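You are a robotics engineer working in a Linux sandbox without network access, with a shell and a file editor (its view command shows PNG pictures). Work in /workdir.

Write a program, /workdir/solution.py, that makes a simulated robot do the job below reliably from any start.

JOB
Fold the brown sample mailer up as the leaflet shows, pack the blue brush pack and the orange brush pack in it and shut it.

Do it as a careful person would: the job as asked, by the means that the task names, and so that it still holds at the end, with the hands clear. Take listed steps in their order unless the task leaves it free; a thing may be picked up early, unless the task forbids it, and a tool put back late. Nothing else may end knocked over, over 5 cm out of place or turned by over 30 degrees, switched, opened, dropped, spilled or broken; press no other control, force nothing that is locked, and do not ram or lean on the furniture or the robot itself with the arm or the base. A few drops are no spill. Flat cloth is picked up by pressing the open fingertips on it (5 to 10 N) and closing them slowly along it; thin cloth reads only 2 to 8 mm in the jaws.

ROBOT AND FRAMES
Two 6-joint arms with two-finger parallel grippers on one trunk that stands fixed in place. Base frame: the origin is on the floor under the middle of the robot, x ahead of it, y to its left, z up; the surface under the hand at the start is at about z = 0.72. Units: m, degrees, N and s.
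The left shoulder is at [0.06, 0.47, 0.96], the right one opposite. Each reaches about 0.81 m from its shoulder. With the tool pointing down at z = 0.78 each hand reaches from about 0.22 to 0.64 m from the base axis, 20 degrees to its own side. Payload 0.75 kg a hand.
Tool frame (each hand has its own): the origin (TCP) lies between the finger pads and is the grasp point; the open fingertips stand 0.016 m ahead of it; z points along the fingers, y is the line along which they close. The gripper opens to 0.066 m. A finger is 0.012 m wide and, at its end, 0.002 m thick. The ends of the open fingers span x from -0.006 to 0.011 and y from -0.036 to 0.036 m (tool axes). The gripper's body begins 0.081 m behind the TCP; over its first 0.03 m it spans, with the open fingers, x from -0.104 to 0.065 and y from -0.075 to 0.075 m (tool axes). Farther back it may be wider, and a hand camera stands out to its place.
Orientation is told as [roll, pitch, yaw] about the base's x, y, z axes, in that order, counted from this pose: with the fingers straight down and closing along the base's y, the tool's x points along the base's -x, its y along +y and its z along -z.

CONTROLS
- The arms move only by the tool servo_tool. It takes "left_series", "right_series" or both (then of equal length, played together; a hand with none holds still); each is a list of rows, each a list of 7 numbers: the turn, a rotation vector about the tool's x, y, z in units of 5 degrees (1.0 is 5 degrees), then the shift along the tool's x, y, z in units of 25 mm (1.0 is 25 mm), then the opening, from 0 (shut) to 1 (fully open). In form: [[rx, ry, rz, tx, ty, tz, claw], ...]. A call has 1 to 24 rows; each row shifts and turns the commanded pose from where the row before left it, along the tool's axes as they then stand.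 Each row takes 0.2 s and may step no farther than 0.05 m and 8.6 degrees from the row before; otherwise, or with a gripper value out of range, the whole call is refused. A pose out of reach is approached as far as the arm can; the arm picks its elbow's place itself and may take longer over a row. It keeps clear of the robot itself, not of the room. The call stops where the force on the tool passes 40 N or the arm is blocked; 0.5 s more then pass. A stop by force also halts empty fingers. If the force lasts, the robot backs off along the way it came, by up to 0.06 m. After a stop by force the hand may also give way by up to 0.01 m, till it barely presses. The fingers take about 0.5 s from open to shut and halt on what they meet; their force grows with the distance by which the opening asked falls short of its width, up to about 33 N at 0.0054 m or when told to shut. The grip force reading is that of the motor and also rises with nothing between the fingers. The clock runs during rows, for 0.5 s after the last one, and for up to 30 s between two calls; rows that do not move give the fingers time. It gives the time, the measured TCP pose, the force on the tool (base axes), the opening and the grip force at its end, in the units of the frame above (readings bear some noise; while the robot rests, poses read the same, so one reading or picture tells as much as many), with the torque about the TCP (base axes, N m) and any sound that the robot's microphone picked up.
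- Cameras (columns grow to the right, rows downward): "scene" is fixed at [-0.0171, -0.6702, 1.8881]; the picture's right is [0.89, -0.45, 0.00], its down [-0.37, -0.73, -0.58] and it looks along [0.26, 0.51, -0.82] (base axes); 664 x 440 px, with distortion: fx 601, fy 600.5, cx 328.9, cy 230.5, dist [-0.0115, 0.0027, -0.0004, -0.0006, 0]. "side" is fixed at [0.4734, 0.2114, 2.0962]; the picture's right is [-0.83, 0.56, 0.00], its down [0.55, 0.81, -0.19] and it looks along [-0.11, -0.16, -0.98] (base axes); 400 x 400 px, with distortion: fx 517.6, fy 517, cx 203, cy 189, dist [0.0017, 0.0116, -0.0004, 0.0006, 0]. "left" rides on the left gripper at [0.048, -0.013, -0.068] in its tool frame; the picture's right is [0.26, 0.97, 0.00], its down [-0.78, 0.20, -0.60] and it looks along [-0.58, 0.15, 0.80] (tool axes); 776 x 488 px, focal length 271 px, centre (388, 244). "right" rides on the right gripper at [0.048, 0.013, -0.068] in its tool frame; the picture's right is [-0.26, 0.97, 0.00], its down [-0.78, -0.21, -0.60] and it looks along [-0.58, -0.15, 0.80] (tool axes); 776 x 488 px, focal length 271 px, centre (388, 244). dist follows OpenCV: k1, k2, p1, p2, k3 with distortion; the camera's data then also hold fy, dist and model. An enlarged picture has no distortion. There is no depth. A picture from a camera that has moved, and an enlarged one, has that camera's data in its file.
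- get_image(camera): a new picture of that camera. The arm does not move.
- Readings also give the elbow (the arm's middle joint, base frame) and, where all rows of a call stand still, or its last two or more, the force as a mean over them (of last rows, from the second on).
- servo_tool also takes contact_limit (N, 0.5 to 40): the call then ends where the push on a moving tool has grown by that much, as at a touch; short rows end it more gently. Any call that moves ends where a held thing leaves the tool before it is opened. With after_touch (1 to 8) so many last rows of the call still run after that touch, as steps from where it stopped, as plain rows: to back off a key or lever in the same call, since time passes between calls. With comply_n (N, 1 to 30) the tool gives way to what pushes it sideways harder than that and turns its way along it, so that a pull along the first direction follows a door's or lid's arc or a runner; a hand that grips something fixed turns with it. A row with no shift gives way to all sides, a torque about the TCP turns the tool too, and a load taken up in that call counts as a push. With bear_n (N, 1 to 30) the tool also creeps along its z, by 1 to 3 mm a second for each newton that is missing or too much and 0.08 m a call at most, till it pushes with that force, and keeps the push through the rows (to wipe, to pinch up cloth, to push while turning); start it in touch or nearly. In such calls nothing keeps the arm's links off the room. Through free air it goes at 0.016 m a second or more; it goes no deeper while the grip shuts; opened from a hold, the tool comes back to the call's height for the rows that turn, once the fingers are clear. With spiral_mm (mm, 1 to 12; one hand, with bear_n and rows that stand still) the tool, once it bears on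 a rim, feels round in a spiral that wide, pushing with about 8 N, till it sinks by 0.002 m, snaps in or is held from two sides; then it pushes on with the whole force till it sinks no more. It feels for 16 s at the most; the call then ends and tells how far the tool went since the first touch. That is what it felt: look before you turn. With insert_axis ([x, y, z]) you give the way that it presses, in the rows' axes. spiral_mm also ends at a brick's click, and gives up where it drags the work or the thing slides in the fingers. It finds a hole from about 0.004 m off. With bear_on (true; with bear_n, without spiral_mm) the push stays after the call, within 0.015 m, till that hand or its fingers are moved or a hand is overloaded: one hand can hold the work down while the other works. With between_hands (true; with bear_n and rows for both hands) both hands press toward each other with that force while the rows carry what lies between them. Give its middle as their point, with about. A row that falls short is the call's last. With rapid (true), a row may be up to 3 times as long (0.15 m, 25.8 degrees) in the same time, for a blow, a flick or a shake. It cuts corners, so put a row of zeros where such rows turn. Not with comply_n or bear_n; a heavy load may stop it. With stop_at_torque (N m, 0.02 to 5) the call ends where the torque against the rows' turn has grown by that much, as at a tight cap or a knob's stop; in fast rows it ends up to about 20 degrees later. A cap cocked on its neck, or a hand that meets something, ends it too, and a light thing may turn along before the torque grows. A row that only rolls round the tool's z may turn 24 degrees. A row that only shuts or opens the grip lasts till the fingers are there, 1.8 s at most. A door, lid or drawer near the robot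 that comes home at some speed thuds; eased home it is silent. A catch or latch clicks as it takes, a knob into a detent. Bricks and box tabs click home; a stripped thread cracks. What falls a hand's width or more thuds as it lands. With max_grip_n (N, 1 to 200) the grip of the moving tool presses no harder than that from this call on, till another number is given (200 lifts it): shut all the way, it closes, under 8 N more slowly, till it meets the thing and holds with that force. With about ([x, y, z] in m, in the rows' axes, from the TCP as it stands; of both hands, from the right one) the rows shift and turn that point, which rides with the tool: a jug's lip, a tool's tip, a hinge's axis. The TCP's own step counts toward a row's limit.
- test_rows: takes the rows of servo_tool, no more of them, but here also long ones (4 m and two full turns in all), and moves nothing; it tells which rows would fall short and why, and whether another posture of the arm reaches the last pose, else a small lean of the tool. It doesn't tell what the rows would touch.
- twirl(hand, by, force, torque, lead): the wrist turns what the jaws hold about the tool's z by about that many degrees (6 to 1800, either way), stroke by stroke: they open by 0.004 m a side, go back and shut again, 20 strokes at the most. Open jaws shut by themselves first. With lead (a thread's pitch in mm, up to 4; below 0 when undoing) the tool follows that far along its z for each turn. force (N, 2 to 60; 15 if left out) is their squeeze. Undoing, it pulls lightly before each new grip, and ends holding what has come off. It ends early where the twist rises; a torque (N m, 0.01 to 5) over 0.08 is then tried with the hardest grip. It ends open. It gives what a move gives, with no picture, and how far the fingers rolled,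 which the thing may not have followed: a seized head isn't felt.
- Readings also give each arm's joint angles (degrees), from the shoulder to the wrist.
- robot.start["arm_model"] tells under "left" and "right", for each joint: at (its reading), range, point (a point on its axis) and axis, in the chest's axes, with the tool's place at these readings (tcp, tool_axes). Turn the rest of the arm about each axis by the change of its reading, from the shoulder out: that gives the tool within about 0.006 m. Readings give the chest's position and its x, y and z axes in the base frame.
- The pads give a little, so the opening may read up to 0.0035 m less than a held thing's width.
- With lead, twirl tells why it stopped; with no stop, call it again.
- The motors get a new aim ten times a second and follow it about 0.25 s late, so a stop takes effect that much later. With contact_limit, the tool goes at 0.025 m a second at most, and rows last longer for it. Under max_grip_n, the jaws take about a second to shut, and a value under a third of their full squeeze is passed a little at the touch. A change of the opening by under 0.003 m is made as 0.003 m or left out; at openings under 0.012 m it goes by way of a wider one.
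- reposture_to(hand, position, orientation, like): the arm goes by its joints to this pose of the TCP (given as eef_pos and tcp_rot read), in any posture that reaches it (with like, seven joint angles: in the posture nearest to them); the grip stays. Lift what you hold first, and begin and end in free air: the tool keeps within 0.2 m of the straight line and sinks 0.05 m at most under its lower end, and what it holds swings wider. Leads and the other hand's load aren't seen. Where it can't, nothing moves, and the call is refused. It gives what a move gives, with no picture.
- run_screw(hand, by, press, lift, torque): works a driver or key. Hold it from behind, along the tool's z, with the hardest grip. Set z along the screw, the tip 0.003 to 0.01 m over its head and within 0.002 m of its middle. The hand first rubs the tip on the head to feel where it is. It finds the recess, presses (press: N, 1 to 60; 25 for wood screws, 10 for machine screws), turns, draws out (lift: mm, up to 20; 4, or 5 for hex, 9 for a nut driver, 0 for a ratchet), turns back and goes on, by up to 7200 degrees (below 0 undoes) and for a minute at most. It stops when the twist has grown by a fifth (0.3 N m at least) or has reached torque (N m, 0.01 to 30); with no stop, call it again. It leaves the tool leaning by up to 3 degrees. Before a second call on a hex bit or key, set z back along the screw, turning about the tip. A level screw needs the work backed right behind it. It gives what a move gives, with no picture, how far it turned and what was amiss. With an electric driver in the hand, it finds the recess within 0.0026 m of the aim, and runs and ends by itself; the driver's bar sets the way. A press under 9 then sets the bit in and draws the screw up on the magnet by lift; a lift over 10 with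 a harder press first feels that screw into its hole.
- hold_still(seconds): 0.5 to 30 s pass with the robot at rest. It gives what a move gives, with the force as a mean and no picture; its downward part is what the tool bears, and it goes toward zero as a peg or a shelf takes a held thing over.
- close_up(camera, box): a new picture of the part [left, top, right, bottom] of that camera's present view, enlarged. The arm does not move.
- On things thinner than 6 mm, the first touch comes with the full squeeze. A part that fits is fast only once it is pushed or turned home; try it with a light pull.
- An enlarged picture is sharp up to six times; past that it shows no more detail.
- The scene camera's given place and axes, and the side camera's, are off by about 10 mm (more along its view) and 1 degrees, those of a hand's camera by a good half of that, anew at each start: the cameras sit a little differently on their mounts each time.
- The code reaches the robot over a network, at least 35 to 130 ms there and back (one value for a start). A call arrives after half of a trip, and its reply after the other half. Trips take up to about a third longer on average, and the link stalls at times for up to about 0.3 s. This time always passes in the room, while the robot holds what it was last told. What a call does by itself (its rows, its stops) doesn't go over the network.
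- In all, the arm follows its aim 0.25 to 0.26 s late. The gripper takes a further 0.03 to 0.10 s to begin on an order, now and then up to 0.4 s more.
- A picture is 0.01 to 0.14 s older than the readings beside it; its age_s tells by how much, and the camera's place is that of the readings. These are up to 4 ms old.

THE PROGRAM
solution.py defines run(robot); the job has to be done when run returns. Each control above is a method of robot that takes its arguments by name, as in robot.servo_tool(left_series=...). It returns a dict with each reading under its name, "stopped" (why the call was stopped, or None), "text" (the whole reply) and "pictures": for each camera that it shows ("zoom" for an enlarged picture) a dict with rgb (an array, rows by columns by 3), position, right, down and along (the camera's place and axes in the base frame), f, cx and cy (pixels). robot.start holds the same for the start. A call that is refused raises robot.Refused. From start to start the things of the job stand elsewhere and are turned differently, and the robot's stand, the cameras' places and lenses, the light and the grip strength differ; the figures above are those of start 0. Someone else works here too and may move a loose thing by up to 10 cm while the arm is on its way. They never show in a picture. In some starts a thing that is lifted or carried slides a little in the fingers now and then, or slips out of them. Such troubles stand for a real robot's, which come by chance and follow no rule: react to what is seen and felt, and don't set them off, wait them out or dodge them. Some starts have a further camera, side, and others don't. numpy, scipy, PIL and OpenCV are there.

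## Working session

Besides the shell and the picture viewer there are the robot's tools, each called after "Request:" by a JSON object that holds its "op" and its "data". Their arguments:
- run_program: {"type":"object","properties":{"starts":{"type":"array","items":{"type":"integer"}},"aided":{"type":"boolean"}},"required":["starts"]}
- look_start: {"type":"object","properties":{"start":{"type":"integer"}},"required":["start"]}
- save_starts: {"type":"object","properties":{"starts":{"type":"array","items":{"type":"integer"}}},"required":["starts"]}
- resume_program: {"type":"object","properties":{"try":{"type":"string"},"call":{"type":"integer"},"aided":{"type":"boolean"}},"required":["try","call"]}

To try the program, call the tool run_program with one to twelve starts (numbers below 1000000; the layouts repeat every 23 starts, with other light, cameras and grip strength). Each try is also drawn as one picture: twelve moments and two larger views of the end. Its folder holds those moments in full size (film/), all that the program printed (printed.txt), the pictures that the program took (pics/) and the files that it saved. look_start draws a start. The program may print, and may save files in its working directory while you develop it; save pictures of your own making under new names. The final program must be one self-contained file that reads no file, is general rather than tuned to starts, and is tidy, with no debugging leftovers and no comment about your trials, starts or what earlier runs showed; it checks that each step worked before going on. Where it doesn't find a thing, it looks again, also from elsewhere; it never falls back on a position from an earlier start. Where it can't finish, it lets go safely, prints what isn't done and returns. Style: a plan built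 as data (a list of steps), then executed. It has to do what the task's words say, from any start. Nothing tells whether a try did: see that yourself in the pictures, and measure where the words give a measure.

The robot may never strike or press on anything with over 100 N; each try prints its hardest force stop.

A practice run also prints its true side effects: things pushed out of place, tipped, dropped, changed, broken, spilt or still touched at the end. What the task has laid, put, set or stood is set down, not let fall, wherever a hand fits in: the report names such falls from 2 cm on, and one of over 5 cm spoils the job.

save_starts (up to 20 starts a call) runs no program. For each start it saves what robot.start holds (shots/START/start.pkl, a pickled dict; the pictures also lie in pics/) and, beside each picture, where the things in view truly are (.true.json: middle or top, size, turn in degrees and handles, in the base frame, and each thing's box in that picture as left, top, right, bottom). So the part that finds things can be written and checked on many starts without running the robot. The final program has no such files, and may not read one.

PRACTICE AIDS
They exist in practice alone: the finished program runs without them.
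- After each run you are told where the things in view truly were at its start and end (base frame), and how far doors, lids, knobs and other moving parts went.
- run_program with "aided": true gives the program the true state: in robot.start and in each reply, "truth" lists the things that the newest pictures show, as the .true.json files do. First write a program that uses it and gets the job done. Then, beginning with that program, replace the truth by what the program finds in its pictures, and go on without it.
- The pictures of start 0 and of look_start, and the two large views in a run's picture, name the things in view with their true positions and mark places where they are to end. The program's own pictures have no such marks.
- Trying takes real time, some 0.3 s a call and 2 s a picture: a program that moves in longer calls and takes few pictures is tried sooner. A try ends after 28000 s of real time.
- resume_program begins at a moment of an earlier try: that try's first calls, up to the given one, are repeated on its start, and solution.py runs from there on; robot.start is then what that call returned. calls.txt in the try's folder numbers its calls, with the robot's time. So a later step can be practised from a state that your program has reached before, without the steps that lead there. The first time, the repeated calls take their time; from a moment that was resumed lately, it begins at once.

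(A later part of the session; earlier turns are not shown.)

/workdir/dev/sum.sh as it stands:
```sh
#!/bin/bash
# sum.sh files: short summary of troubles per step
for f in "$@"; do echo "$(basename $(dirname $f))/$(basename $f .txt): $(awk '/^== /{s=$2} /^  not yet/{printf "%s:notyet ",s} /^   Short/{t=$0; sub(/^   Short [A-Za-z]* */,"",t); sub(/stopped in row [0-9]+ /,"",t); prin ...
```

Request:
{"op": "run_program", "data": {"starts": [70,71,72,74,77,79,82,84,89,91], "aided": true}}

```text
start 70: the program ran to its end; ended at 1284 s after 560 calls; force stops 0; side effects: none; picture: runs/058_start70/film.png
truly, at the start (base frame, m): brown sample mailer middle [0.41, 0.248, 0.721], turned -103.0 degrees; blue brush pack middle [0.495, -0.065, 0.733], turned 14.0 degrees; brown sample mailer inside top [0.414, 0.247, 0.723], turned -103.0 degrees; orange brush pack middle [0.515, -0.143, 0.733], turned 14.0 degrees; brown sample mailer right inner wall middle [0.368, 0.059, 0.721], turned to -0.0 degrees (shut 90.0, open 0.0); brown sample mailer right wall top middle [0.375, 0.092, 0.721], turned to -0.0 degrees (shut 90.0, open 0.0); brown sample mailer left wall top middle [0.445, 0.404, 0.721], turned to -0.0 degrees (shut 90.0, open 0.0); brown sample mailer left outer wall middle [0.438, 0.37, 0.721], turned to -0.0 degrees (shut 90.0, open 0.0); brown sample mailer left inner wall middle [0.453, 0.437, 0.721], turned to -0.0 degrees (shut 90.0, open 0.0); brown sample mailer right outer wall middle [0.383, 0.126, 0.721], turned to -0.0 degrees (shut 90.0, open 0.0); brown sample mailer left back ear middle [0.514, 0.34, 0.721], turned to 0.0 degrees (shut 90.0, open 0.0); brown sample mailer left front ear middle [0.355, 0.376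, 0.721], turned to -0.0 degrees (shut 90.0, open 0.0); black sample tray middle [0.505, -0.104, 0.724], turned -76.0 degrees; brown sample mailer right back ear middle [0.465, 0.12, 0.721], turned to 0.0 degrees (shut 90.0, open 0.0); brown sample mailer right front ear middle [0.306, 0.156, 0.721], turned to -0.0 degrees (shut 90.0, open 0.0); brown sample mailer left lid wing middle [0.594, 0.315, 0.721], turned to 0.0 degrees (shut 90.0, open 0.0)
truly, at the end (base frame, m): brown sample mailer middle [0.334, 0.151, 0.721], turned -89.0 degrees; blue brush pack middle [0.364, 0.155, 0.732], turned 91.0 degrees; brown sample mailer inside top [0.338, 0.151, 0.723], turned -89.0 degrees; orange brush pack middle [0.326, 0.153, 0.74], turned 91.0 degrees; brown sample mailer left wall top middle [0.332, 0.242, 0.785], turned to 82.3 degrees (shut 90.0, open 0.0); brown sample mailer left lid wing middle [0.333, 0.231, 0.759], turned to 95.8 degrees (shut 90.0, open 0.0); brown sample mailer lid middle [0.334, 0.151, 0.782], turned to 91.5 degrees (shut 90.0, open 0.0); brown sample mailer left inner wall middle [0.332, 0.238, 0.755], turned to 96.9 degrees (shut 90.0, open 0.0); brown sample mailer left outer wall middle [0.332, 0.245, 0.753], turned to 89.6 degrees (shut 90.0, open 0.0); brown sample mailer left back ear middle [0.36, 0.242, 0.751], turned to 89.5 degrees (shut 90.0, open 0.0); brown sample mailer left front ear middle [0.303, 0.241, 0.752], turned to 89.4 degrees (shut 90.0, open 0.0); brown sample mailer back wall middle [0.384, 0.152, 0.753], turned to 91.2 degrees (shut 90.0, open 0.0); brown sample mailer front wall middle [0.282, 0.15, 0.753], turned to 89.2 degrees (shut 90.0, open 0.0); brown sample mailer tuck flap middle [0.285, 0.15,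 0.752], turned to 88.1 degrees (shut 90.0, open 0.0); brown sample mailer right wall top middle [0.335, 0.061, 0.785], turned to 83.0 degrees (shut 90.0, open 0.0); brown sample mailer right lid wing middle [0.337, 0.071, 0.759], turned to 93.8 degrees (shut 90.0, open 0.0)
truly, parts that move: brown sample mailer right inner wall turns from 90 (shut) to 0 (open) degrees: -0 at the start, -0 to 111 on the way, 96.3 at the end; brown sample mailer right wall top turns from 90 (shut) to 0 (open) degrees: -0 at the start, -0.3 to 99 on the way, 83 at the end; brown sample mailer left wall top turns from 90 (shut) to 0 (open) degrees: -0 at the start, -0 to 98.9 on the way, 82.3 at the end; brown sample mailer left outer wall turns from 90 (shut) to 0 (open) degrees: -0 at the start, -2.3 to 90.4 on the way, 89.6 at the end; brown sample mailer left inner wall turns from 90 (shut) to 0 (open) degrees: -0 at the start, -0 to 111 on the way, 96.9 at the end; brown sample mailer right outer wall turns from 90 (shut) to 0 (open) degrees: -0 at the start, -2 to 90.5 on the way, 89.6 at the end; brown sample mailer left back ear turns from 90 (shut) to 0 (open) degrees: 0 at the start, -26.4 to 156.3 on the way, 89.5 at the end; brown sample mailer left front ear turns from 90 (shut) to 0 (open) degrees: -0 at the start, -0 to 153 on the way, 89.4 at the end

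start 71: the program ran to its end; ended at 1236 s after 584 calls; force stops 1, the hardest at 40 N; side effects: none; picture: runs/058_start71/film.png
truly, at the start (base frame, m): brown sample mailer middle [0.348, 0.292, 0.721], turned -112.0 degrees; blue brush pack middle [0.432, -0.065, 0.733], turned -10.0 degrees; brown sample mailer inside top [0.352, 0.291, 0.723], turned -112.0 degrees; orange brush pack middle [0.418, -0.144, 0.733], turned -10.0 degrees; brown sample mailer right outer wall middle [0.302, 0.176, 0.721], turned to -0.0 degrees (shut 90.0, open 0.0); brown sample mailer back wall middle [0.425, 0.261, 0.721], turned to -0.0 degrees (shut 90.0, open 0.0); brown sample mailer front wall middle [0.272, 0.323, 0.721], turned to 0.0 degrees (shut 90.0, open 0.0); brown sample mailer right back ear middle [0.382, 0.157, 0.721], turned to 0.0 degrees (shut 90.0, open 0.0); brown sample mailer right front ear middle [0.231, 0.218, 0.721], turned to -0.0 degrees (shut 90.0, open 0.0); brown sample mailer right wall top middle [0.288, 0.144, 0.721], turned to -0.0 degrees (shut 90.0, open 0.0); brown sample mailer right inner wall middle [0.276, 0.112, 0.721], turned to -0.0 degrees (shut 90.0, open 0.0); black sample tray middle [0.425, -0.104, 0.724], turned -100.0 degrees; brown sample mailer left outer wall middle [0.395, 0.408, 0.721], turned to -0.0 degrees (shut 90.0, open 0.0); brown sample mailer lid middle [0.501, 0.231, 0.721], turned to -0.0 degrees (shut 90.0, open 0.0); brown sample mailer right lid wing middle [0.461, 0.133, 0.721], turned to 0.0 degrees (shut 90.0, open 0.0); brown sample mailer left back ear middle [0.466, 0.366, 0.721], turned to 0.0 degrees (shut 90.0, open 0.0)
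truly, at the end (base frame, m): brown sample mailer middle [0.317, 0.148, 0.721], turned -92.0 degrees; blue brush pack middle [0.347, 0.152, 0.732], turned 87.0 degrees; brown sample mailer inside top [0.321, 0.148, 0.723], turned -92.0 degrees; orange brush pack middle [0.307, 0.157, 0.74], turned -93.0 degrees; black sample tray middle [0.425, -0.106, 0.724], turned -100.0 degrees; mailer leaflet middle [0.723, 0.274, 0.853], turned -92.0 degrees; brown sample mailer left wall top middle [0.32, 0.238, 0.785], turned to 82.6 degrees (shut 90.0, open 0.0)
truly, parts that move: brown sample mailer right outer wall turns from 90 (shut) to 0 (open) degrees: -0 at the start, -1.3 to 90.6 on the way, 89.6 at the end; brown sample mailer back wall turns from 90 (shut) to 0 (open) degrees: -0 at the start, -0.2 to 146.1 on the way, 91.2 at the end; brown sample mailer front wall turns from 90 (shut) to 0 (open) degrees: 0 at the start, 0 to 123.3 on the way, 89.2 at the end; brown sample mailer right back ear turns from 90 (shut) to 0 (open) degrees: 0 at the start, -26.7 to 159.3 on the way, 89.5 at the end; brown sample mailer right front ear turns from 90 (shut) to 0 (open) degrees: -0 at the start, -0 to 164.8 on the way, 89.5 at the end; brown sample mailer right wall top turns from 90 (shut) to 0 (open) degrees: -0 at the start, -0.4 to 98.9 on the way, 81.1 at the end; brown sample mailer right inner wall turns from 90 (shut) to 0 (open) degrees: -0 at the start, -0.1 to 110.8 on the way, 98.2 at the end; brown sample mailer left outer wall turns from 90 (shut) to 0 (open) degrees: -0 at the start, -2.1 to 90.4 on the way, 89.6 at the end

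start 72: the program ran to its end; ended at 1250 s after 582 calls; force stops 0; side effects: none; picture: runs/058_start72/film.png
truly, at the start (base frame, m): brown sample mailer middle [0.324, 0.267, 0.721], turned -90.0 degrees; blue brush pack middle [0.422, -0.158, 0.733], turned -120.0 degrees; brown sample mailer inside top [0.328, 0.267, 0.723], turned -90.0 degrees; orange brush pack middle [0.352, -0.118, 0.733], turned -120.0 degrees; brown sample mailer left back ear middle [0.405, 0.38, 0.721], turned to 0.0 degrees (shut 90.0, open 0.0); brown sample mailer left lid wing middle [0.488, 0.373, 0.721], turned to 0.0 degrees (shut 90.0, open 0.0); brown sample mailer left wall top middle [0.323, 0.427, 0.721], turned to -0.0 degrees (shut 90.0, open 0.0); brown sample mailer left outer wall middle [0.324, 0.392, 0.721], turned to -0.0 degrees (shut 90.0, open 0.0); brown sample mailer left inner wall middle [0.323, 0.46, 0.721], turned to -0.0 degrees (shut 90.0, open 0.0); brown sample mailer back wall middle [0.408, 0.267, 0.721], turned to -0.0 degrees (shut 90.0, open 0.0); brown sample mailer lid middle [0.489, 0.268, 0.721], turned to -0.0 degrees (shut 90.0, open 0.0); brown sample mailer left front ear middle [0.242, 0.379, 0.721], turned to -0.0 degrees (shut 90.0, open 0.0); brown sample mailer right inner wall middle [0.326, 0.073, 0.721], turned to -0.0 degrees (shut 90.0, open 0.0); brown sample mailer tuck flap middle [0.567, 0.268, 0.721], turned to -0.0 degrees (shut 90.0, open 0.0); brown sample mailer right wall top middle [0.326, 0.107, 0.721], turned to -0.0 degrees (shut 90.0, open 0.0); brown sample mailer front wall middle [0.242, 0.266, 0.721], turned to 0.0 degrees (shut 90.0, open 0.0)
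truly, at the end (base frame, m): brown sample mailer middle [0.334, 0.145, 0.721], turned -90.0 degrees; blue brush pack middle [0.365, 0.148, 0.732], turned -90.0 degrees; brown sample mailer inside top [0.338, 0.145, 0.723], turned -90.0 degrees; orange brush pack middle [0.329, 0.147, 0.741], turned -90.0 degrees; brown sample mailer left wall top middle [0.334, 0.235, 0.785], turned to 82.1 degrees (shut 90.0, open 0.0); brown sample mailer left back ear middle [0.363, 0.235, 0.751], turned to 89.5 degrees (shut 90.0, open 0.0); brown sample mailer left lid wing middle [0.336, 0.226, 0.759], turned to 91.5 degrees (shut 90.0, open 0.0); brown sample mailer left outer wall middle [0.335, 0.239, 0.753], turned to 89.6 degrees (shut 90.0, open 0.0); brown sample mailer left inner wall middle [0.334, 0.231, 0.755], turned to 97.2 degrees (shut 90.0, open 0.0); brown sample mailer left front ear middle [0.305, 0.235, 0.752], turned to 89.4 degrees (shut 90.0, open 0.0); brown sample mailer lid middle [0.335, 0.145, 0.782], turned to 91.5 degrees (shut 90.0, open 0.0); brown sample mailer back wall middle [0.385, 0.145, 0.753], turned to 91.2 degrees (shut 90.0, open 0.0); brown sample mailer tuck flap middle [0.285, 0.145, 0.752], turned to 88.1 degrees (shut 90.0, open 0.0); brown sample mailer front wall middle [0.282, 0.145, 0.753], turned to 89.2 degrees (shut 90.0, open 0.0)
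truly, parts that move: brown sample mailer left back ear turns from 90 (shut) to 0 (open) degrees: 0 at the start, -26.3 to 155.4 on the way, 89.5 at the end; brown sample mailer left lid wing turns from 90 (shut) to 0 (open) degrees: 0 at the start, 0 to 160.9 on the way, 91.5 at the end; brown sample mailer left wall top turns from 90 (shut) to 0 (open) degrees: -0 at the start, -0.1 to 99 on the way, 82.1 at the end; brown sample mailer left outer wall turns from 90 (shut) to 0 (open) degrees: -0 at the start, -1.9 to 90.4 on the way, 89.6 at the end; brown sample mailer left inner wall turns from 90 (shut) to 0 (open) degrees: -0 at the start, -0.1 to 111.2 on the way, 97.2 at the end; brown sample mailer back wall turns from 90 (shut) to 0 (open) degrees: -0 at the start, -0 to 147.1 on the way, 91.2 at the end; brown sample mailer lid turns from 90 (shut) to 0 (open) degrees: -0 at the start, -4.5 to 91.5 on the way, 91.5 at the end; brown sample mailer left front ear turns from 90 (shut) to 0 (open) degrees: -0 at the start, -0.4 to 151.7 on the way, 89.4 at the end

start 74: the program ran to its end; ended at 1611 s after 755 calls; force stops 1, the hardest at 40 N; side effects: blue brush pack was let fall 3 cm into its place; picture: runs/058_start74/film.png
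truly, at the start (base frame, m): brown sample mailer middle [0.321, 0.132, 0.721], turned -107.0 degrees; blue brush pack middle [0.418, -0.19, 0.733], turned 144.0 degrees; brown sample mailer inside top [0.325, 0.131, 0.723], turned -107.0 degrees; orange brush pack middle [0.465, -0.126, 0.733], turned 144.0 degrees; black sample tray middle [0.441, -0.158, 0.724], turned 54.0 degrees; brown sample mailer right lid wing middle [0.448, -0.016, 0.721], turned to 0.0 degrees (shut 90.0, open 0.0); brown sample mailer right inner wall middle [0.265, -0.053, 0.721], turned to -0.0 degrees (shut 90.0, open 0.0); brown sample mailer right back ear middle [0.366, 0.001, 0.721], turned to 0.0 degrees (shut 90.0, open 0.0); brown sample mailer right wall top middle [0.275, -0.021, 0.721], turned to -0.0 degrees (shut 90.0, open 0.0); brown sample mailer right outer wall middle [0.285, 0.013, 0.721], turned to -0.0 degrees (shut 90.0, open 0.0); brown sample mailer back wall middle [0.401, 0.108, 0.721], turned to -0.0 degrees (shut 90.0, open 0.0); brown sample mailer front wall middle [0.242, 0.157, 0.721], turned to 0.0 degrees (shut 90.0, open 0.0); brown sample mailer left outer wall middle [0.358, 0.252, 0.721], turned to -0.0 degrees (shut 90.0, open 0.0); brown sample mailer left back ear middle [0.432, 0.216, 0.721], turned to 0.0 degrees (shut 90.0, open 0.0); brown sample mailer right front ear middle [0.21, 0.049, 0.721], turned to -0.0 degrees (shut 90.0, open 0.0); brown sample mailer left front ear middle [0.276, 0.264, 0.721], turned to -0.0 degrees (shut 90.0, open 0.0)
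truly, at the end (base frame, m): brown sample mailer middle [0.45, 0.12, 0.721], turned -102.0 degrees; blue brush pack middle [0.482, 0.123, 0.732], turned 78.0 degrees; brown sample mailer inside top [0.454, 0.12, 0.723], turned -102.0 degrees; orange brush pack middle [0.438, 0.122, 0.732], turned 78.0 degrees; brown sample mailer left lid wing middle [0.463, 0.2, 0.796], turned to 94.4 degrees (shut 90.0, open 0.0); brown sample mailer left wall top middle [0.469, 0.209, 0.785], turned to 84.6 degrees (shut 90.0, open 0.0); brown sample mailer left front ear middle [0.44, 0.215, 0.752], turned to 89.4 degrees (shut 90.0, open 0.0); brown sample mailer left outer wall middle [0.469, 0.212, 0.753], turned to 89.6 degrees (shut 90.0, open 0.0); brown sample mailer left inner wall middle [0.468, 0.205, 0.754], turned to 94.7 degrees (shut 90.0, open 0.0); brown sample mailer left back ear middle [0.496, 0.203, 0.751], turned to 89.5 degrees (shut 90.0, open 0.0); brown sample mailer tuck flap middle [0.395, 0.132, 0.837], turned to 50.9 degrees (shut 90.0, open 0.0); brown sample mailer lid middle [0.461, 0.118, 0.814], turned to 52.2 degrees (shut 90.0, open 0.0); brown sample mailer front wall middle [0.4, 0.131, 0.753], turned to 89.7 degrees (shut 90.0, open 0.0); brown sample mailer back wall middle [0.5, 0.11, 0.753], turned to 91.0 degrees (shut 90.0, open 0.0); brown sample mailer right lid wing middle [0.431, 0.042, 0.796], turned to 93.1 degrees (shut 90.0, open 0.0); brown sample mailer right wall top middle [0.432, 0.032, 0.784], turned to 92.6 degrees (shut 90.0, open 0.0)
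truly, parts that move: brown sample mailer right lid wing turns from 90 (shut) to 0 (open) degrees: 0 at the start, 0 to 161.1 on the way, 93.1 at the end; brown sample mailer right inner wall turns from 90 (shut) to 0 (open) degrees: -0 at the start, -0 to 109.8 on the way, 86.7 at the end; brown sample mailer right back ear turns from 90 (shut) to 0 (open) degrees: 0 at the start, -25.5 to 156.9 on the way, 89.5 at the end; brown sample mailer right wall top turns from 90 (shut) to 0 (open) degrees: -0 at the start, -0.4 to 98.7 on the way, 92.6 at the end; brown sample mailer right outer wall turns from 90 (shut) to 0 (open) degrees: -0 at the start, -1.5 to 90.5 on the way, 89.6 at the end; brown sample mailer back wall turns from 90 (shut) to 0 (open) degrees: -0 at the start, -0.1 to 147.1 on the way, 91 at the end; brown sample mailer front wall turns from 90 (shut) to 0 (open) degrees: 0 at the start, 0 to 130.3 on the way, 89.7 at the end; brown sample mailer left outer wall turns from 90 (shut) to 0 (open) degrees: -0 at the start, -0.4 to 90.4 on the way, 89.6 at the end

start 77: the program ran to its end; ended at 966 s after 351 calls; force stops 1, the hardest at 49 N; side effects: none; picture: runs/058_start77/film.png
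truly, at the start (base frame, m): brown sample mailer middle [0.464, 0.268, 0.721], turned -73.0 degrees; blue brush pack middle [0.56, -0.065, 0.733], turned -92.0 degrees; brown sample mailer inside top [0.468, 0.269, 0.723], turned -73.0 degrees; orange brush pack middle [0.48, -0.062, 0.733], turned -92.0 degrees; brown sample mailer front wall middle [0.385, 0.244, 0.721], turned to 0.0 degrees (shut 90.0, open 0.0); brown sample mailer left front ear middle [0.353, 0.352, 0.721], turned to -0.0 degrees (shut 90.0, open 0.0); brown sample mailer left outer wall middle [0.428, 0.387, 0.721], turned to -0.0 degrees (shut 90.0, open 0.0); brown sample mailer left wall top middle [0.418, 0.421, 0.721], turned to -0.0 degrees (shut 90.0, open 0.0); brown sample mailer back wall middle [0.544, 0.292, 0.721], turned to -0.0 degrees (shut 90.0, open 0.0); brown sample mailer left back ear middle [0.509, 0.399, 0.721], turned to 0.0 degrees (shut 90.0, open 0.0); brown sample mailer left inner wall middle [0.408, 0.453, 0.721], turned to -0.0 degrees (shut 90.0, open 0.0); brown sample mailer right front ear middle [0.419, 0.136, 0.721], turned to -0.0 degrees (shut 90.0, open 0.0); brown sample mailer right outer wall middle [0.5, 0.148, 0.721], turned to -0.0 degrees (shut 90.0, open 0.0); black sample tray middle [0.52, -0.064, 0.724], turned 178.0 degrees; brown sample mailer right back ear middle [0.575, 0.184, 0.721], turned to 0.0 degrees (shut 90.0, open 0.0); brown sample mailer right wall top middle [0.51, 0.115, 0.721], turned to -0.0 degrees (shut 90.0, open 0.0)
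truly, at the end (base frame, m): brown sample mailer middle [0.331, 0.095, 0.724], turned -79.0 degrees; blue brush pack middle [0.56, -0.065, 0.733], turned -92.0 degrees; brown sample mailer inside top [0.335, 0.095, 0.726], turned -79.0 degrees; orange brush pack middle [0.48, -0.062, 0.733], turned -92.0 degrees; brown sample mailer front wall middle [0.27, 0.084, 0.745], turned to 78.7 degrees (shut 90.0, open 0.0); brown sample mailer tuck flap middle [0.391, 0.112, 0.919], turned to 0.2 degrees (shut 90.0, open 0.0); brown sample mailer lid middle [0.397, 0.111, 0.841], turned to 22.6 degrees (shut 90.0, open 0.0); brown sample mailer left lid wing middle [0.367, 0.209, 0.837], turned to 28.7 degrees (shut 90.0, open 0.0); brown sample mailer left front ear middle [0.249, 0.194, 0.74], turned to -0.2 degrees (shut 90.0, open 0.0); brown sample mailer back wall middle [0.391, 0.107, 0.762], turned to 62.2 degrees (shut 90.0, open 0.0); brown sample mailer right front ear middle [0.291, -0.027, 0.747], turned to -1.5 degrees (shut 90.0, open 0.0); brown sample mailer right back ear middle [0.386, 0.019, 0.77], turned to 99.1 degrees (shut 90.0, open 0.0); brown sample mailer left outer wall middle [0.307, 0.217, 0.72], turned to 0.0 degrees (shut 90.0, open 0.0); brown sample mailer right lid wing middle [0.424, 0.011, 0.845], turned to -20.8 degrees (shut 90.0, open 0.0); brown sample mailer left back ear middle [0.388, 0.211, 0.751], turned to -55.2 degrees (shut 90.0, open 0.0); brown sample mailer left wall top middle [0.301, 0.252, 0.719], turned to 0.2 degrees (shut 90.0, open 0.0)
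truly, parts that move: brown sample mailer front wall turns from 90 (shut) to 0 (open) degrees: 0 at the start, 0 to 136.1 on the way, 78.7 at the end; brown sample mailer left front ear turns from 90 (shut) to 0 (open) degrees: -0 at the start, -3.7 to -0 on the way, -0.2 at the end; brown sample mailer left outer wall turns from 90 (shut) to 0 (open) degrees: -0 at the start, -1 to 0.9 on the way, 0 at the end; brown sample mailer left wall top turns from 90 (shut) to 0 (open) degrees: -0 at the start, -0.1 to 0.9 on the way, 0.2 at the end; brown sample mailer back wall turns from 90 (shut) to 0 (open) degrees: -0 at the start, -0 to 146.1 on the way, 62.2 at the end; brown sample mailer left back ear turns from 90 (shut) to 0 (open) degrees: 0 at the start, -123.4 to 47.2 on the way, -55.2 at the end; brown sample mailer left inner wall turns from 90 (shut) to 0 (open) degrees: -0 at the start, -0.4 to 0.1 on the way, -0.1 at the end; brown sample mailer right front ear turns from 90 (shut) to 0 (open) degrees: -0 at the start, -13 to -0 on the way, -1.5 at the end

start 79: the program ran to its end; ended at 567 s after 251 calls; force stops 0; side effects: none; picture: runs/058_start79/film.png
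truly, at the start (base frame, m): brown sample mailer middle [0.342, 0.155, 0.721], turned -82.0 degrees; blue brush pack middle [0.382, -0.258, 0.733], turned 79.0 degrees; brown sample mailer inside top [0.346, 0.155, 0.723], turned -82.0 degrees; orange brush pack middle [0.46, -0.272, 0.733], turned 79.0 degrees; brown sample mailer back wall middle [0.424, 0.166, 0.721], turned to -0.0 degrees (shut 90.0, open 0.0); brown sample mailer left back ear middle [0.407, 0.277, 0.721], turned to 0.0 degrees (shut 90.0, open 0.0); brown sample mailer front wall middle [0.26, 0.143, 0.721], turned to 0.0 degrees (shut 90.0, open 0.0); brown sample mailer left outer wall middle [0.324, 0.278, 0.721], turned to -0.0 degrees (shut 90.0, open 0.0); brown sample mailer lid middle [0.505, 0.178, 0.721], turned to -0.0 degrees (shut 90.0, open 0.0); brown sample mailer right back ear middle [0.438, 0.055, 0.721], turned to 0.0 degrees (shut 90.0, open 0.0); brown sample mailer right outer wall middle [0.359, 0.031, 0.721], turned to -0.0 degrees (shut 90.0, open 0.0); brown sample mailer left wall top middle [0.319, 0.313, 0.721], turned to -0.0 degrees (shut 90.0, open 0.0); brown sample mailer left front ear middle [0.245, 0.255, 0.721], turned to -0.0 degrees (shut 90.0, open 0.0); brown sample mailer left lid wing middle [0.49, 0.282, 0.721], turned to 0.0 degrees (shut 90.0, open 0.0); black sample tray middle [0.421, -0.265, 0.724], turned -11.0 degrees; brown sample mailer right front ear middle [0.277, 0.032, 0.721], turned to -0.0 degrees (shut 90.0, open 0.0)
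truly, at the end (base frame, m): brown sample mailer middle [0.332, 0.121, 0.721], turned -93.0 degrees; blue brush pack middle [0.382, -0.258, 0.733], turned 79.0 degrees; brown sample mailer inside top [0.336, 0.12, 0.723], turned -93.0 degrees; orange brush pack middle [0.46, -0.272, 0.733], turned 79.0 degrees; brown sample mailer lid middle [0.407, 0.117, 0.832], turned to 0.7 degrees (shut 90.0, open 0.0); brown sample mailer right lid wing middle [0.401, 0.012, 0.832], turned to 0.5 degrees (shut 90.0, open 0.0); brown sample mailer front wall middle [0.27, 0.124, 0.751], turned to 70.3 degrees (shut 90.0, open 0.0); brown sample mailer tuck flap middle [0.422, 0.116, 0.908], turned to 0.0 degrees (shut 90.0, open 0.0); brown sample mailer right back ear middle [0.364, 0.033, 0.756], turned to 100.5 degrees (shut 90.0, open 0.0); brown sample mailer right front ear middle [0.265, 0.011, 0.75], turned to 0.0 degrees (shut 90.0, open 0.0); brown sample mailer back wall middle [0.39, 0.118, 0.752], turned to 77.7 degrees (shut 90.0, open 0.0); brown sample mailer right outer wall middle [0.326, -0.004, 0.722], turned to 0.1 degrees (shut 90.0, open 0.0); brown sample mailer left lid wing middle [0.411, 0.222, 0.832], turned to 1.2 degrees (shut 90.0, open 0.0); brown sample mailer right wall top middle [0.324, -0.039, 0.722], turned to -0.1 degrees (shut 90.0, open 0.0); brown sample mailer left front ear middle [0.276, 0.236, 0.75], turned to 0.0 degrees (shut 90.0, open 0.0); brown sample mailer right inner wall middle [0.322, -0.073, 0.722], turned to 0.0 degrees (shut 90.0, open 0.0)
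truly, parts that move: brown sample mailer back wall turns from 90 (shut) to 0 (open) degrees: -0 at the start, -0.1 to 147 on the way, 77.7 at the end; brown sample mailer left back ear turns from 90 (shut) to 0 (open) degrees: 0 at the start, -25.9 to 47.2 on the way, 2.2 at the end; brown sample mailer front wall turns from 90 (shut) to 0 (open) degrees: 0 at the start, 0 to 123.6 on the way, 70.3 at the end; brown sample mailer left outer wall turns from 90 (shut) to 0 (open) degrees: -0 at the start, -0.6 to 0.6 on the way, 0.5 at the end; brown sample mailer lid turns from 90 (shut) to 0 (open) degrees: -0 at the start, -0.1 to 3.4 on the way, 0.7 at the end; brown sample mailer right back ear turns from 90 (shut) to 0 (open) degrees: 0 at the start, -25.2 to 172 on the way, 100.5 at the end; brown sample mailer right outer wall turns from 90 (shut) to 0 (open) degrees: -0 at the start, -1.4 to 0.9 on the way, 0.1 at the end; brown sample mailer left wall top turns from 90 (shut) to 0 (open) degrees: -0 at the start, -0 to 0.7 on the way, 0.6 at the end

start 82: the program ran to its end; ended at 1209 s after 555 calls; force stops 0; side effects: none; picture: runs/058_start82/film.png
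truly, at the start (base frame, m): brown sample mailer middle [0.382, 0.165, 0.721], turned -64.0 degrees; blue brush pack middle [0.421, -0.214, 0.733], turned 57.0 degrees; brown sample mailer inside top [0.386, 0.167, 0.723], turned -64.0 degrees; orange brush pack middle [0.488, -0.257, 0.733], turned 57.0 degrees; brown sample mailer front wall middle [0.308, 0.128, 0.721], turned to 0.0 degrees (shut 90.0, open 0.0); brown sample mailer back wall middle [0.457, 0.201, 0.721], turned to -0.0 degrees (shut 90.0, open 0.0); brown sample mailer left outer wall middle [0.327, 0.277, 0.721], turned to -0.0 degrees (shut 90.0, open 0.0); brown sample mailer right outer wall middle [0.437, 0.052, 0.721], turned to -0.0 degrees (shut 90.0, open 0.0); brown sample mailer left front ear middle [0.259, 0.23, 0.721], turned to -0.0 degrees (shut 90.0, open 0.0); brown sample mailer left back ear middle [0.406, 0.302, 0.721], turned to 0.0 degrees (shut 90.0, open 0.0); brown sample mailer right front ear middle [0.358, 0.028, 0.721], turned to -0.0 degrees (shut 90.0, open 0.0); brown sample mailer right back ear middle [0.505, 0.099, 0.721], turned to 0.0 degrees (shut 90.0, open 0.0); brown sample mailer left wall top middle [0.312, 0.308, 0.721], turned to -0.0 degrees (shut 90.0, open 0.0); brown sample mailer right wall top middle [0.452, 0.021, 0.721], turned to -0.0 degrees (shut 90.0, open 0.0); brown sample mailer lid middle [0.53, 0.237, 0.721], turned to -0.0 degrees (shut 90.0, open 0.0); brown sample mailer left inner wall middle [0.297, 0.339, 0.721], turned to -0.0 degrees (shut 90.0, open 0.0)
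truly, at the end (base frame, m): brown sample mailer middle [0.322, 0.153, 0.721], turned -85.0 degrees; blue brush pack middle [0.352, 0.159, 0.732], turned 95.0 degrees; orange brush pack middle [0.318, 0.156, 0.741], turned 95.0 degrees; brown sample mailer left wall top middle [0.314, 0.243, 0.785], turned to 81.2 degrees (shut 90.0, open 0.0); brown sample mailer left back ear middle [0.342, 0.246, 0.751], turned to 89.5 degrees (shut 90.0, open 0.0); brown sample mailer left lid wing middle [0.316, 0.233, 0.759], turned to 94.8 degrees (shut 90.0, open 0.0); brown sample mailer left outer wall middle [0.313, 0.246, 0.753], turned to 89.6 degrees (shut 90.0, open 0.0); brown sample mailer left inner wall middle [0.314, 0.239, 0.755], turned to 98.1 degrees (shut 90.0, open 0.0); brown sample mailer lid middle [0.323, 0.153, 0.782], turned to 91.5 degrees (shut 90.0, open 0.0); brown sample mailer back wall middle [0.373, 0.158, 0.753], turned to 91.2 degrees (shut 90.0, open 0.0); black sample tray middle [0.454, -0.236, 0.724], turned -33.0 degrees; brown sample mailer tuck flap middle [0.274, 0.149, 0.752], turned to 88.1 degrees (shut 90.0, open 0.0); brown sample mailer front wall middle [0.271, 0.148, 0.753], turned to 89.2 degrees (shut 90.0, open 0.0); brown sample mailer right wall top middle [0.331, 0.063, 0.785], turned to 83.9 degrees (shut 90.0, open 0.0); blue work t-shirt middle [0.505, 0.653, 0.774], its own corners (two of the hem, then the upper outer ends) [[0.544, 0.732, 0.722], [0.503, 0.688, 0.721], [0.451, 0.736, 0.746], [0.487, 0.73, 0.721]], the middle of its top edge [0.497, 0.636, 0.813], 10% lying open
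truly, parts that move: brown sample mailer front wall turns from 90 (shut) to 0 (open) degrees: 0 at the start, 0 to 128 on the way, 89.2 at the end; brown sample mailer back wall turns from 90 (shut) to 0 (open) degrees: -0 at the start, -0 to 147.2 on the way, 91.2 at the end; brown sample mailer left outer wall turns from 90 (shut) to 0 (open) degrees: -0 at the start, -0.4 to 90.5 on the way, 89.6 at the end; brown sample mailer right outer wall turns from 90 (shut) to 0 (open) degrees: -0 at the start, -1.8 to 90.5 on the way, 89.6 at the end; brown sample mailer left front ear turns from 90 (shut) to 0 (open) degrees: -0 at the start, -1 to 161.6 on the way, 89.5 at the end; brown sample mailer left back ear turns from 90 (shut) to 0 (open) degrees: 0 at the start, -26.6 to 158.1 on the way, 89.5 at the end; brown sample mailer right front ear turns from 90 (shut) to 0 (open) degrees: -0 at the start, -0 to 157.1 on the way, 89.5 at the end; brown sample mailer right back ear turns from 90 (shut) to 0 (open) degrees: 0 at the start, -25.9 to 165.2 on the way, 89.4 at the end

start 84: the program ran to its end; ended at 1286 s after 607 calls; force stops 0; side effects: none; picture: runs/058_start84/film.png
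truly, at the start (base frame, m): brown sample mailer middle [0.373, 0.281, 0.721], turned -94.0 degrees; blue brush pack middle [0.473, -0.163, 0.733], turned 158.0 degrees; brown sample mailer inside top [0.377, 0.28, 0.723], turned -94.0 degrees; orange brush pack middle [0.503, -0.089, 0.733], turned 158.0 degrees; brown sample mailer left back ear middle [0.462, 0.388, 0.721], turned to 0.0 degrees (shut 90.0, open 0.0); brown sample mailer left outer wall middle [0.381, 0.406, 0.721], turned to -0.0 degrees (shut 90.0, open 0.0); brown sample mailer back wall middle [0.456, 0.276, 0.721], turned to -0.0 degrees (shut 90.0, open 0.0); brown sample mailer left wall top middle [0.383, 0.44, 0.721], turned to -0.0 degrees (shut 90.0, open 0.0); brown sample mailer left lid wing middle [0.544, 0.375, 0.721], turned to 0.0 degrees (shut 90.0, open 0.0); brown sample mailer left inner wall middle [0.385, 0.474, 0.721], turned to -0.0 degrees (shut 90.0, open 0.0); brown sample mailer lid middle [0.537, 0.271, 0.721], turned to -0.0 degrees (shut 90.0, open 0.0); brown sample mailer left front ear middle [0.299, 0.398, 0.721], turned to -0.0 degrees (shut 90.0, open 0.0); brown sample mailer front wall middle [0.291, 0.286, 0.721], turned to 0.0 degrees (shut 90.0, open 0.0); brown sample mailer right back ear middle [0.448, 0.163, 0.721], turned to 0.0 degrees (shut 90.0, open 0.0); brown sample mailer tuck flap middle [0.615, 0.266, 0.721], turned to -0.0 degrees (shut 90.0, open 0.0); brown sample mailer right lid wing middle [0.531, 0.166, 0.721], turned to 0.0 degrees (shut 90.0, open 0.0)
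truly, at the end (base frame, m): brown sample mailer middle [0.332, 0.152, 0.721], turned -86.0 degrees; blue brush pack middle [0.362, 0.156, 0.732], turned -86.0 degrees; brown sample mailer inside top [0.335, 0.152, 0.723], turned -86.0 degrees; orange brush pack middle [0.313, 0.162, 0.732], turned -93.0 degrees; brown sample mailer left wall top middle [0.326, 0.242, 0.785], turned to 81.4 degrees (shut 90.0, open 0.0); brown sample mailer left lid wing middle [0.325, 0.234, 0.766], turned to 90.1 degrees (shut 90.0, open 0.0); brown sample mailer left back ear middle [0.354, 0.244, 0.751], turned to 89.5 degrees (shut 90.0, open 0.0); brown sample mailer left outer wall middle [0.326, 0.245, 0.753], turned to 89.6 degrees (shut 90.0, open 0.0); brown sample mailer left inner wall middle [0.326, 0.238, 0.755], turned to 97.9 degrees (shut 90.0, open 0.0); brown sample mailer lid middle [0.332, 0.152, 0.789], turned to 83.9 degrees (shut 90.0, open 0.0); brown sample mailer left front ear middle [0.297, 0.24, 0.752], turned to 89.5 degrees (shut 90.0, open 0.0); brown sample mailer back wall middle [0.382, 0.155, 0.753], turned to 91.2 degrees (shut 90.0, open 0.0); brown sample mailer tuck flap middle [0.283, 0.149, 0.765], turned to 95.3 degrees (shut 90.0, open 0.0); black sample tray middle [0.488, -0.126, 0.724], turned 68.0 degrees; brown sample mailer front wall middle [0.28, 0.149, 0.753], turned to 89.3 degrees (shut 90.0, open 0.0); brown sample mailer right wall top middle [0.337, 0.062, 0.785], turned to 84.5 degrees (shut 90.0, open 0.0)
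truly, parts that move: brown sample mailer left back ear turns from 90 (shut) to 0 (open) degrees: 0 at the start, -26.5 to 159.9 on the way, 89.5 at the end; brown sample mailer left outer wall turns from 90 (shut) to 0 (open) degrees: -0 at the start, -1.6 to 90.5 on the way, 89.6 at the end; brown sample mailer back wall turns from 90 (shut) to 0 (open) degrees: -0 at the start, -0 to 147.1 on the way, 91.2 at the end; brown sample mailer left wall top turns from 90 (shut) to 0 (open) degrees: -0 at the start, -0 to 98.5 on the way, 81.4 at the end; brown sample mailer left lid wing turns from 90 (shut) to 0 (open) degrees: 0 at the start, 0 to 168.3 on the way, 90.1 at the end; brown sample mailer left inner wall turns from 90 (shut) to 0 (open) degrees: -0 at the start, -0 to 111.7 on the way, 97.9 at the end; brown sample mailer lid turns from 90 (shut) to 0 (open) degrees: -0 at the start, -5.3 to 83.9 on the way, 83.9 at the end; brown sample mailer left front ear turns from 90 (shut) to 0 (open) degrees: -0 at the start, -0 to 158.3 on the way, 89.5 at the end

start 89: the program ran to its end; ended at 1304 s after 592 calls; force stops 1, the hardest at 40 N; side effects: none; picture: runs/058_start89/film.png
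truly, at the start (base frame, m): brown sample mailer middle [0.354, 0.311, 0.721], turned -110.0 degrees; blue brush pack middle [0.492, -0.053, 0.733], turned 57.0 degrees; brown sample mailer inside top [0.358, 0.31, 0.723], turned -110.0 degrees; orange brush pack middle [0.559, -0.096, 0.733], turned 57.0 degrees; brown sample mailer left outer wall middle [0.396, 0.429, 0.721], turned to -0.0 degrees (shut 90.0, open 0.0); brown sample mailer left front ear middle [0.315, 0.444, 0.721], turned to -0.0 degrees (shut 90.0, open 0.0); brown sample mailer left wall top middle [0.408, 0.461, 0.721], turned to -0.0 degrees (shut 90.0, open 0.0); brown sample mailer left back ear middle [0.469, 0.389, 0.721], turned to 0.0 degrees (shut 90.0, open 0.0); brown sample mailer front wall middle [0.276, 0.339, 0.721], turned to 0.0 degrees (shut 90.0, open 0.0); brown sample mailer back wall middle [0.432, 0.283, 0.721], turned to -0.0 degrees (shut 90.0, open 0.0); brown sample mailer left inner wall middle [0.42, 0.493, 0.721], turned to -0.0 degrees (shut 90.0, open 0.0); brown sample mailer right inner wall middle [0.289, 0.129, 0.721], turned to -0.0 degrees (shut 90.0, open 0.0); brown sample mailer left lid wing middle [0.544, 0.354, 0.721], turned to 0.0 degrees (shut 90.0, open 0.0); black sample tray middle [0.526, -0.075, 0.724], turned -33.0 degrees; brown sample mailer lid middle [0.509, 0.255, 0.721], turned to -0.0 degrees (shut 90.0, open 0.0); brown sample mailer right outer wall middle [0.312, 0.193, 0.721], turned to -0.0 degrees (shut 90.0, open 0.0)
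truly, at the end (base frame, m): brown sample mailer middle [0.329, 0.153, 0.721], turned -87.0 degrees; blue brush pack middle [0.359, 0.157, 0.732], turned 93.0 degrees; brown sample mailer inside top [0.333, 0.153, 0.723], turned -87.0 degrees; orange brush pack middle [0.321, 0.158, 0.74], turned 93.0 degrees; brown sample mailer left wall top middle [0.324, 0.243, 0.785], turned to 81.3 degrees (shut 90.0, open 0.0); brown sample mailer lid middle [0.329, 0.153, 0.782], turned to 91.4 degrees (shut 90.0, open 0.0); brown sample mailer left lid wing middle [0.326, 0.233, 0.759], turned to 95.8 degrees (shut 90.0, open 0.0); brown sample mailer left inner wall middle [0.324, 0.239, 0.755], turned to 97.9 degrees (shut 90.0, open 0.0); brown sample mailer left outer wall middle [0.323, 0.246, 0.753], turned to 89.6 degrees (shut 90.0, open 0.0); brown sample mailer left back ear middle [0.352, 0.245, 0.751], turned to 89.5 degrees (shut 90.0, open 0.0); brown sample mailer left front ear middle [0.294, 0.241, 0.752], turned to 89.5 degrees (shut 90.0, open 0.0); brown sample mailer back wall middle [0.379, 0.156, 0.753], turned to 91.2 degrees (shut 90.0, open 0.0); brown sample mailer front wall middle [0.277, 0.15, 0.753], turned to 89.2 degrees (shut 90.0, open 0.0); brown sample mailer tuck flap middle [0.28, 0.15, 0.752], turned to 88.1 degrees (shut 90.0, open 0.0); brown sample mailer right wall top middle [0.334, 0.063, 0.785], turned to 83.7 degrees (shut 90.0, open 0.0); brown sample mailer right lid wing middle [0.334, 0.074, 0.759], turned to 95.8 degrees (shut 90.0, open 0.0)
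truly, parts that move: brown sample mailer left outer wall turns from 90 (shut) to 0 (open) degrees: -0 at the start, -0.3 to 90.4 on the way, 89.6 at the end; brown sample mailer left front ear turns from 90 (shut) to 0 (open) degrees: -0 at the start, -1.5 to 154.4 on the way, 89.5 at the end; brown sample mailer left wall top turns from 90 (shut) to 0 (open) degrees: -0 at the start, -0.1 to 98.1 on the way, 81.3 at the end; brown sample mailer left back ear turns from 90 (shut) to 0 (open) degrees: 0 at the start, -28.6 to 157.8 on the way, 89.5 at the end; brown sample mailer front wall turns from 90 (shut) to 0 (open) degrees: 0 at the start, 0 to 127.7 on the way, 89.2 at the end; brown sample mailer back wall turns from 90 (shut) to 0 (open) degrees: -0 at the start, -0 to 148.2 on the way, 91.2 at the end; brown sample mailer left inner wall turns from 90 (shut) to 0 (open) degrees: -0 at the start, -0.1 to 111 on the way, 97.9 at the end; brown sample mailer right inner wall turns from 90 (shut) to 0 (open) degrees: -0 at the start, -0.1 to 111.2 on the way, 95.6 at the end

start 91: the program ran to its end; ended at 549 s after 209 calls; force stops 0; side effects: none; picture: runs/058_start91/film.png
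truly, at the start (base frame, m): brown sample mailer middle [0.376, 0.265, 0.721], turned -95.0 degrees; blue brush pack middle [0.438, -0.039, 0.733], turned -12.0 degrees; brown sample mailer inside top [0.38, 0.265, 0.723], turned -95.0 degrees; orange brush pack middle [0.422, -0.117, 0.733], turned -12.0 degrees; brown sample mailer right inner wall middle [0.36, 0.072, 0.721], turned to -0.0 degrees (shut 90.0, open 0.0); black sample tray middle [0.43, -0.078, 0.724], turned -102.0 degrees; brown sample mailer right wall top middle [0.362, 0.106, 0.721], turned to -0.0 degrees (shut 90.0, open 0.0); brown sample mailer right outer wall middle [0.365, 0.141, 0.721], turned to -0.0 degrees (shut 90.0, open 0.0); brown sample mailer right back ear middle [0.448, 0.147, 0.721], turned to 0.0 degrees (shut 90.0, open 0.0); brown sample mailer right front ear middle [0.285, 0.16, 0.721], turned to -0.0 degrees (shut 90.0, open 0.0); brown sample mailer left outer wall middle [0.386, 0.39, 0.721], turned to -0.0 degrees (shut 90.0, open 0.0); brown sample mailer left back ear middle [0.466, 0.371, 0.721], turned to 0.0 degrees (shut 90.0, open 0.0); brown sample mailer left wall top middle [0.389, 0.425, 0.721], turned to -0.0 degrees (shut 90.0, open 0.0); brown sample mailer left inner wall middle [0.392, 0.459, 0.721], turned to -0.0 degrees (shut 90.0, open 0.0); brown sample mailer left front ear middle [0.304, 0.384, 0.721], turned to -0.0 degrees (shut 90.0, open 0.0); brown sample mailer back wall middle [0.459, 0.259, 0.721], turned to -0.0 degrees (shut 90.0, open 0.0)
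truly, at the end (base frame, m): brown sample mailer middle [0.33, 0.211, 0.721], turned -98.0 degrees; blue brush pack middle [0.438, -0.039, 0.733], turned -12.0 degrees; brown sample mailer inside top [0.334, 0.21, 0.723], turned -98.0 degrees; orange brush pack middle [0.422, -0.117, 0.733], turned -12.0 degrees; brown sample mailer tuck flap middle [0.392, 0.202, 0.912], turned to -0.0 degrees (shut 90.0, open 0.0); brown sample mailer left lid wing middle [0.403, 0.306, 0.834], turned to -1.0 degrees (shut 90.0, open 0.0); brown sample mailer lid middle [0.388, 0.202, 0.834], turned to 0.5 degrees (shut 90.0, open 0.0); brown sample mailer left back ear middle [0.4, 0.314, 0.751], turned to -3.4 degrees (shut 90.0, open 0.0); brown sample mailer left front ear middle [0.285, 0.331, 0.75], turned to -0.2 degrees (shut 90.0, open 0.0); brown sample mailer right lid wing middle [0.372, 0.098, 0.834], turned to 0.5 degrees (shut 90.0, open 0.0); brown sample mailer back wall middle [0.383, 0.203, 0.753], turned to 86.2 degrees (shut 90.0, open 0.0); brown sample mailer left wall top middle [0.352, 0.369, 0.722], turned to 0.7 degrees (shut 90.0, open 0.0); brown sample mailer left outer wall middle [0.347, 0.334, 0.721], turned to -0.0 degrees (shut 90.0, open 0.0); brown sample mailer left inner wall middle [0.357, 0.402, 0.722], turned to -0.0 degrees (shut 90.0, open 0.0); brown sample mailer front wall middle [0.268, 0.219, 0.751], turned to 70.7 degrees (shut 90.0, open 0.0); brown sample mailer right back ear middle [0.371, 0.091, 0.751], turned to -10.9 degrees (shut 90.0, open 0.0)
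truly, parts that move: brown sample mailer right inner wall turns from 90 (shut) to 0 (open) degrees: -0 at the start, -0.1 to 0.5 on the way, 0.1 at the end; brown sample mailer right wall top turns from 90 (shut) to 0 (open) degrees: -0 at the start, -0.3 to 0.1 on the way, -0.1 at the end; brown sample mailer right outer wall turns from 90 (shut) to 0 (open) degrees: -0 at the start, -0.8 to 0.6 on the way, 0 at the end; brown sample mailer right back ear turns from 90 (shut) to 0 (open) degrees: 0 at the start, -25.6 to 0.6 on the way, -10.9 at the end; brown sample mailer right front ear turns from 90 (shut) to 0 (open) degrees: -0 at the start, -0 to -0 on the way, 0 at the end; brown sample mailer left outer wall turns from 90 (shut) to 0 (open) degrees: -0 at the start, -1 to 0.6 on the way, -0 at the end; brown sample mailer left back ear turns from 90 (shut) to 0 (open) degrees: 0 at the start, -26.2 to 47.4 on the way, -3.4 at the end; brown sample mailer left wall top turns from 90 (shut) to 0 (open) degrees: -0 at the start, -0 to 0.8 on the way, 0.7 at the end
```

```bash
cd /workdir/dev; W=420 ./sum.sh ../runs/058_start*/log.txt; cat /tmp/all_out.txt; W=200 ./sum.sh /tmp/out/{0..22}.txt
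```

```text
058_start70/log: later end 1283.8 560 real 3021 @22
058_start71/log: 1:[(left hand): the force on the tool passed ] later end 1236.0 584 real 2910 @22
058_start72/log: later end 1249.5 582 real 2911 @22
058_start74/log: 6:[(right hand): the force on the tool passed] 16:notyet 16:notyet 17:[cannot reshape array of size 0 into shape ] 19:notyet later 22:notyet later 22:notyet later 22:notyet later 22:notyet later 22:notyet FAIL end 1610.6 755 real 3794 @22
058_start77/log: 8:[(left hand): the force on the tool passed ] 9:[no way for the left hand [('hold_by', 1006] 9:[no way for the left hand [('hold_by', 1006] 9:[no way for the left hand [('hold_by', 1006] 9:[no way for the left hand [('hold_by', 1006] 9:[no way for the left hand [('hold_by', 1006] FAIL end 966.0 351 real 2688 @9
058_start79/log: 7:[no way for the right hand [('hold_by', 100] 7:[no way for the right hand [('hold_by', 100] 7:[no way for the right hand [('hold_by', 100] 7:[no way for the right hand [('hold_by', 100] 7:[no way for the right hand [('hold_by', 100] FAIL end 567.4 251 real 1393 @7
058_start82/log: later end 1209.0 555 real 2816 @22
058_start84/log: 21:[out of reach [('hold_by', 1006), ('bear_do] 21:[out of reach [('hold_by', 1006), ('bear_do] later end 1285.8 607 real 3063 @22
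058_start89/log: 1:[(left hand): the force on the tool passed ] 6:notyet later end 1303.7 592 real 3121 @22
058_start91/log: 5:[no place for the mailer [('hold_by', 1005)] 5:[no place for the mailer [('hold_by', 1005)] 5:[no place for the mailer [('hold_by', 1005)] 5:[no place for the mailer [('hold_by', 1005)] 5:[no place for the mailer [('hold_by', 1005)] FAIL end 548.6 209 real 1416 @5
22: 1 fold the front AssertionError: gave up 
finished
out/0: later @22
out/1: later @22
out/2: 1:[force [('front_wall', 120), ('lever', 84),] later @22
out/3: later @22
out/4: later @22
out/5: later @22
out/6: later @22
out/7: later @22
out/8: later @22
out/9: later @22
out/10: later @22
out/11: later @22
out/12: later @22
out/13: later @22
out/14: later @22
out/15: later @22
out/16: later @22
out/17: 18:notyet later @22
out/18: later @22
out/19: later @22
out/20: later @22
out/21: later @22
out/22: 1:[force [('front_wall', 126), ('move', 97), ] 1:[left meets the body [('back_off', 420), ('] 1:[left meets the body [('back_off', 420), ('] 1:[left meets the body [('back_off', 420), ('] 1:[left meet
```

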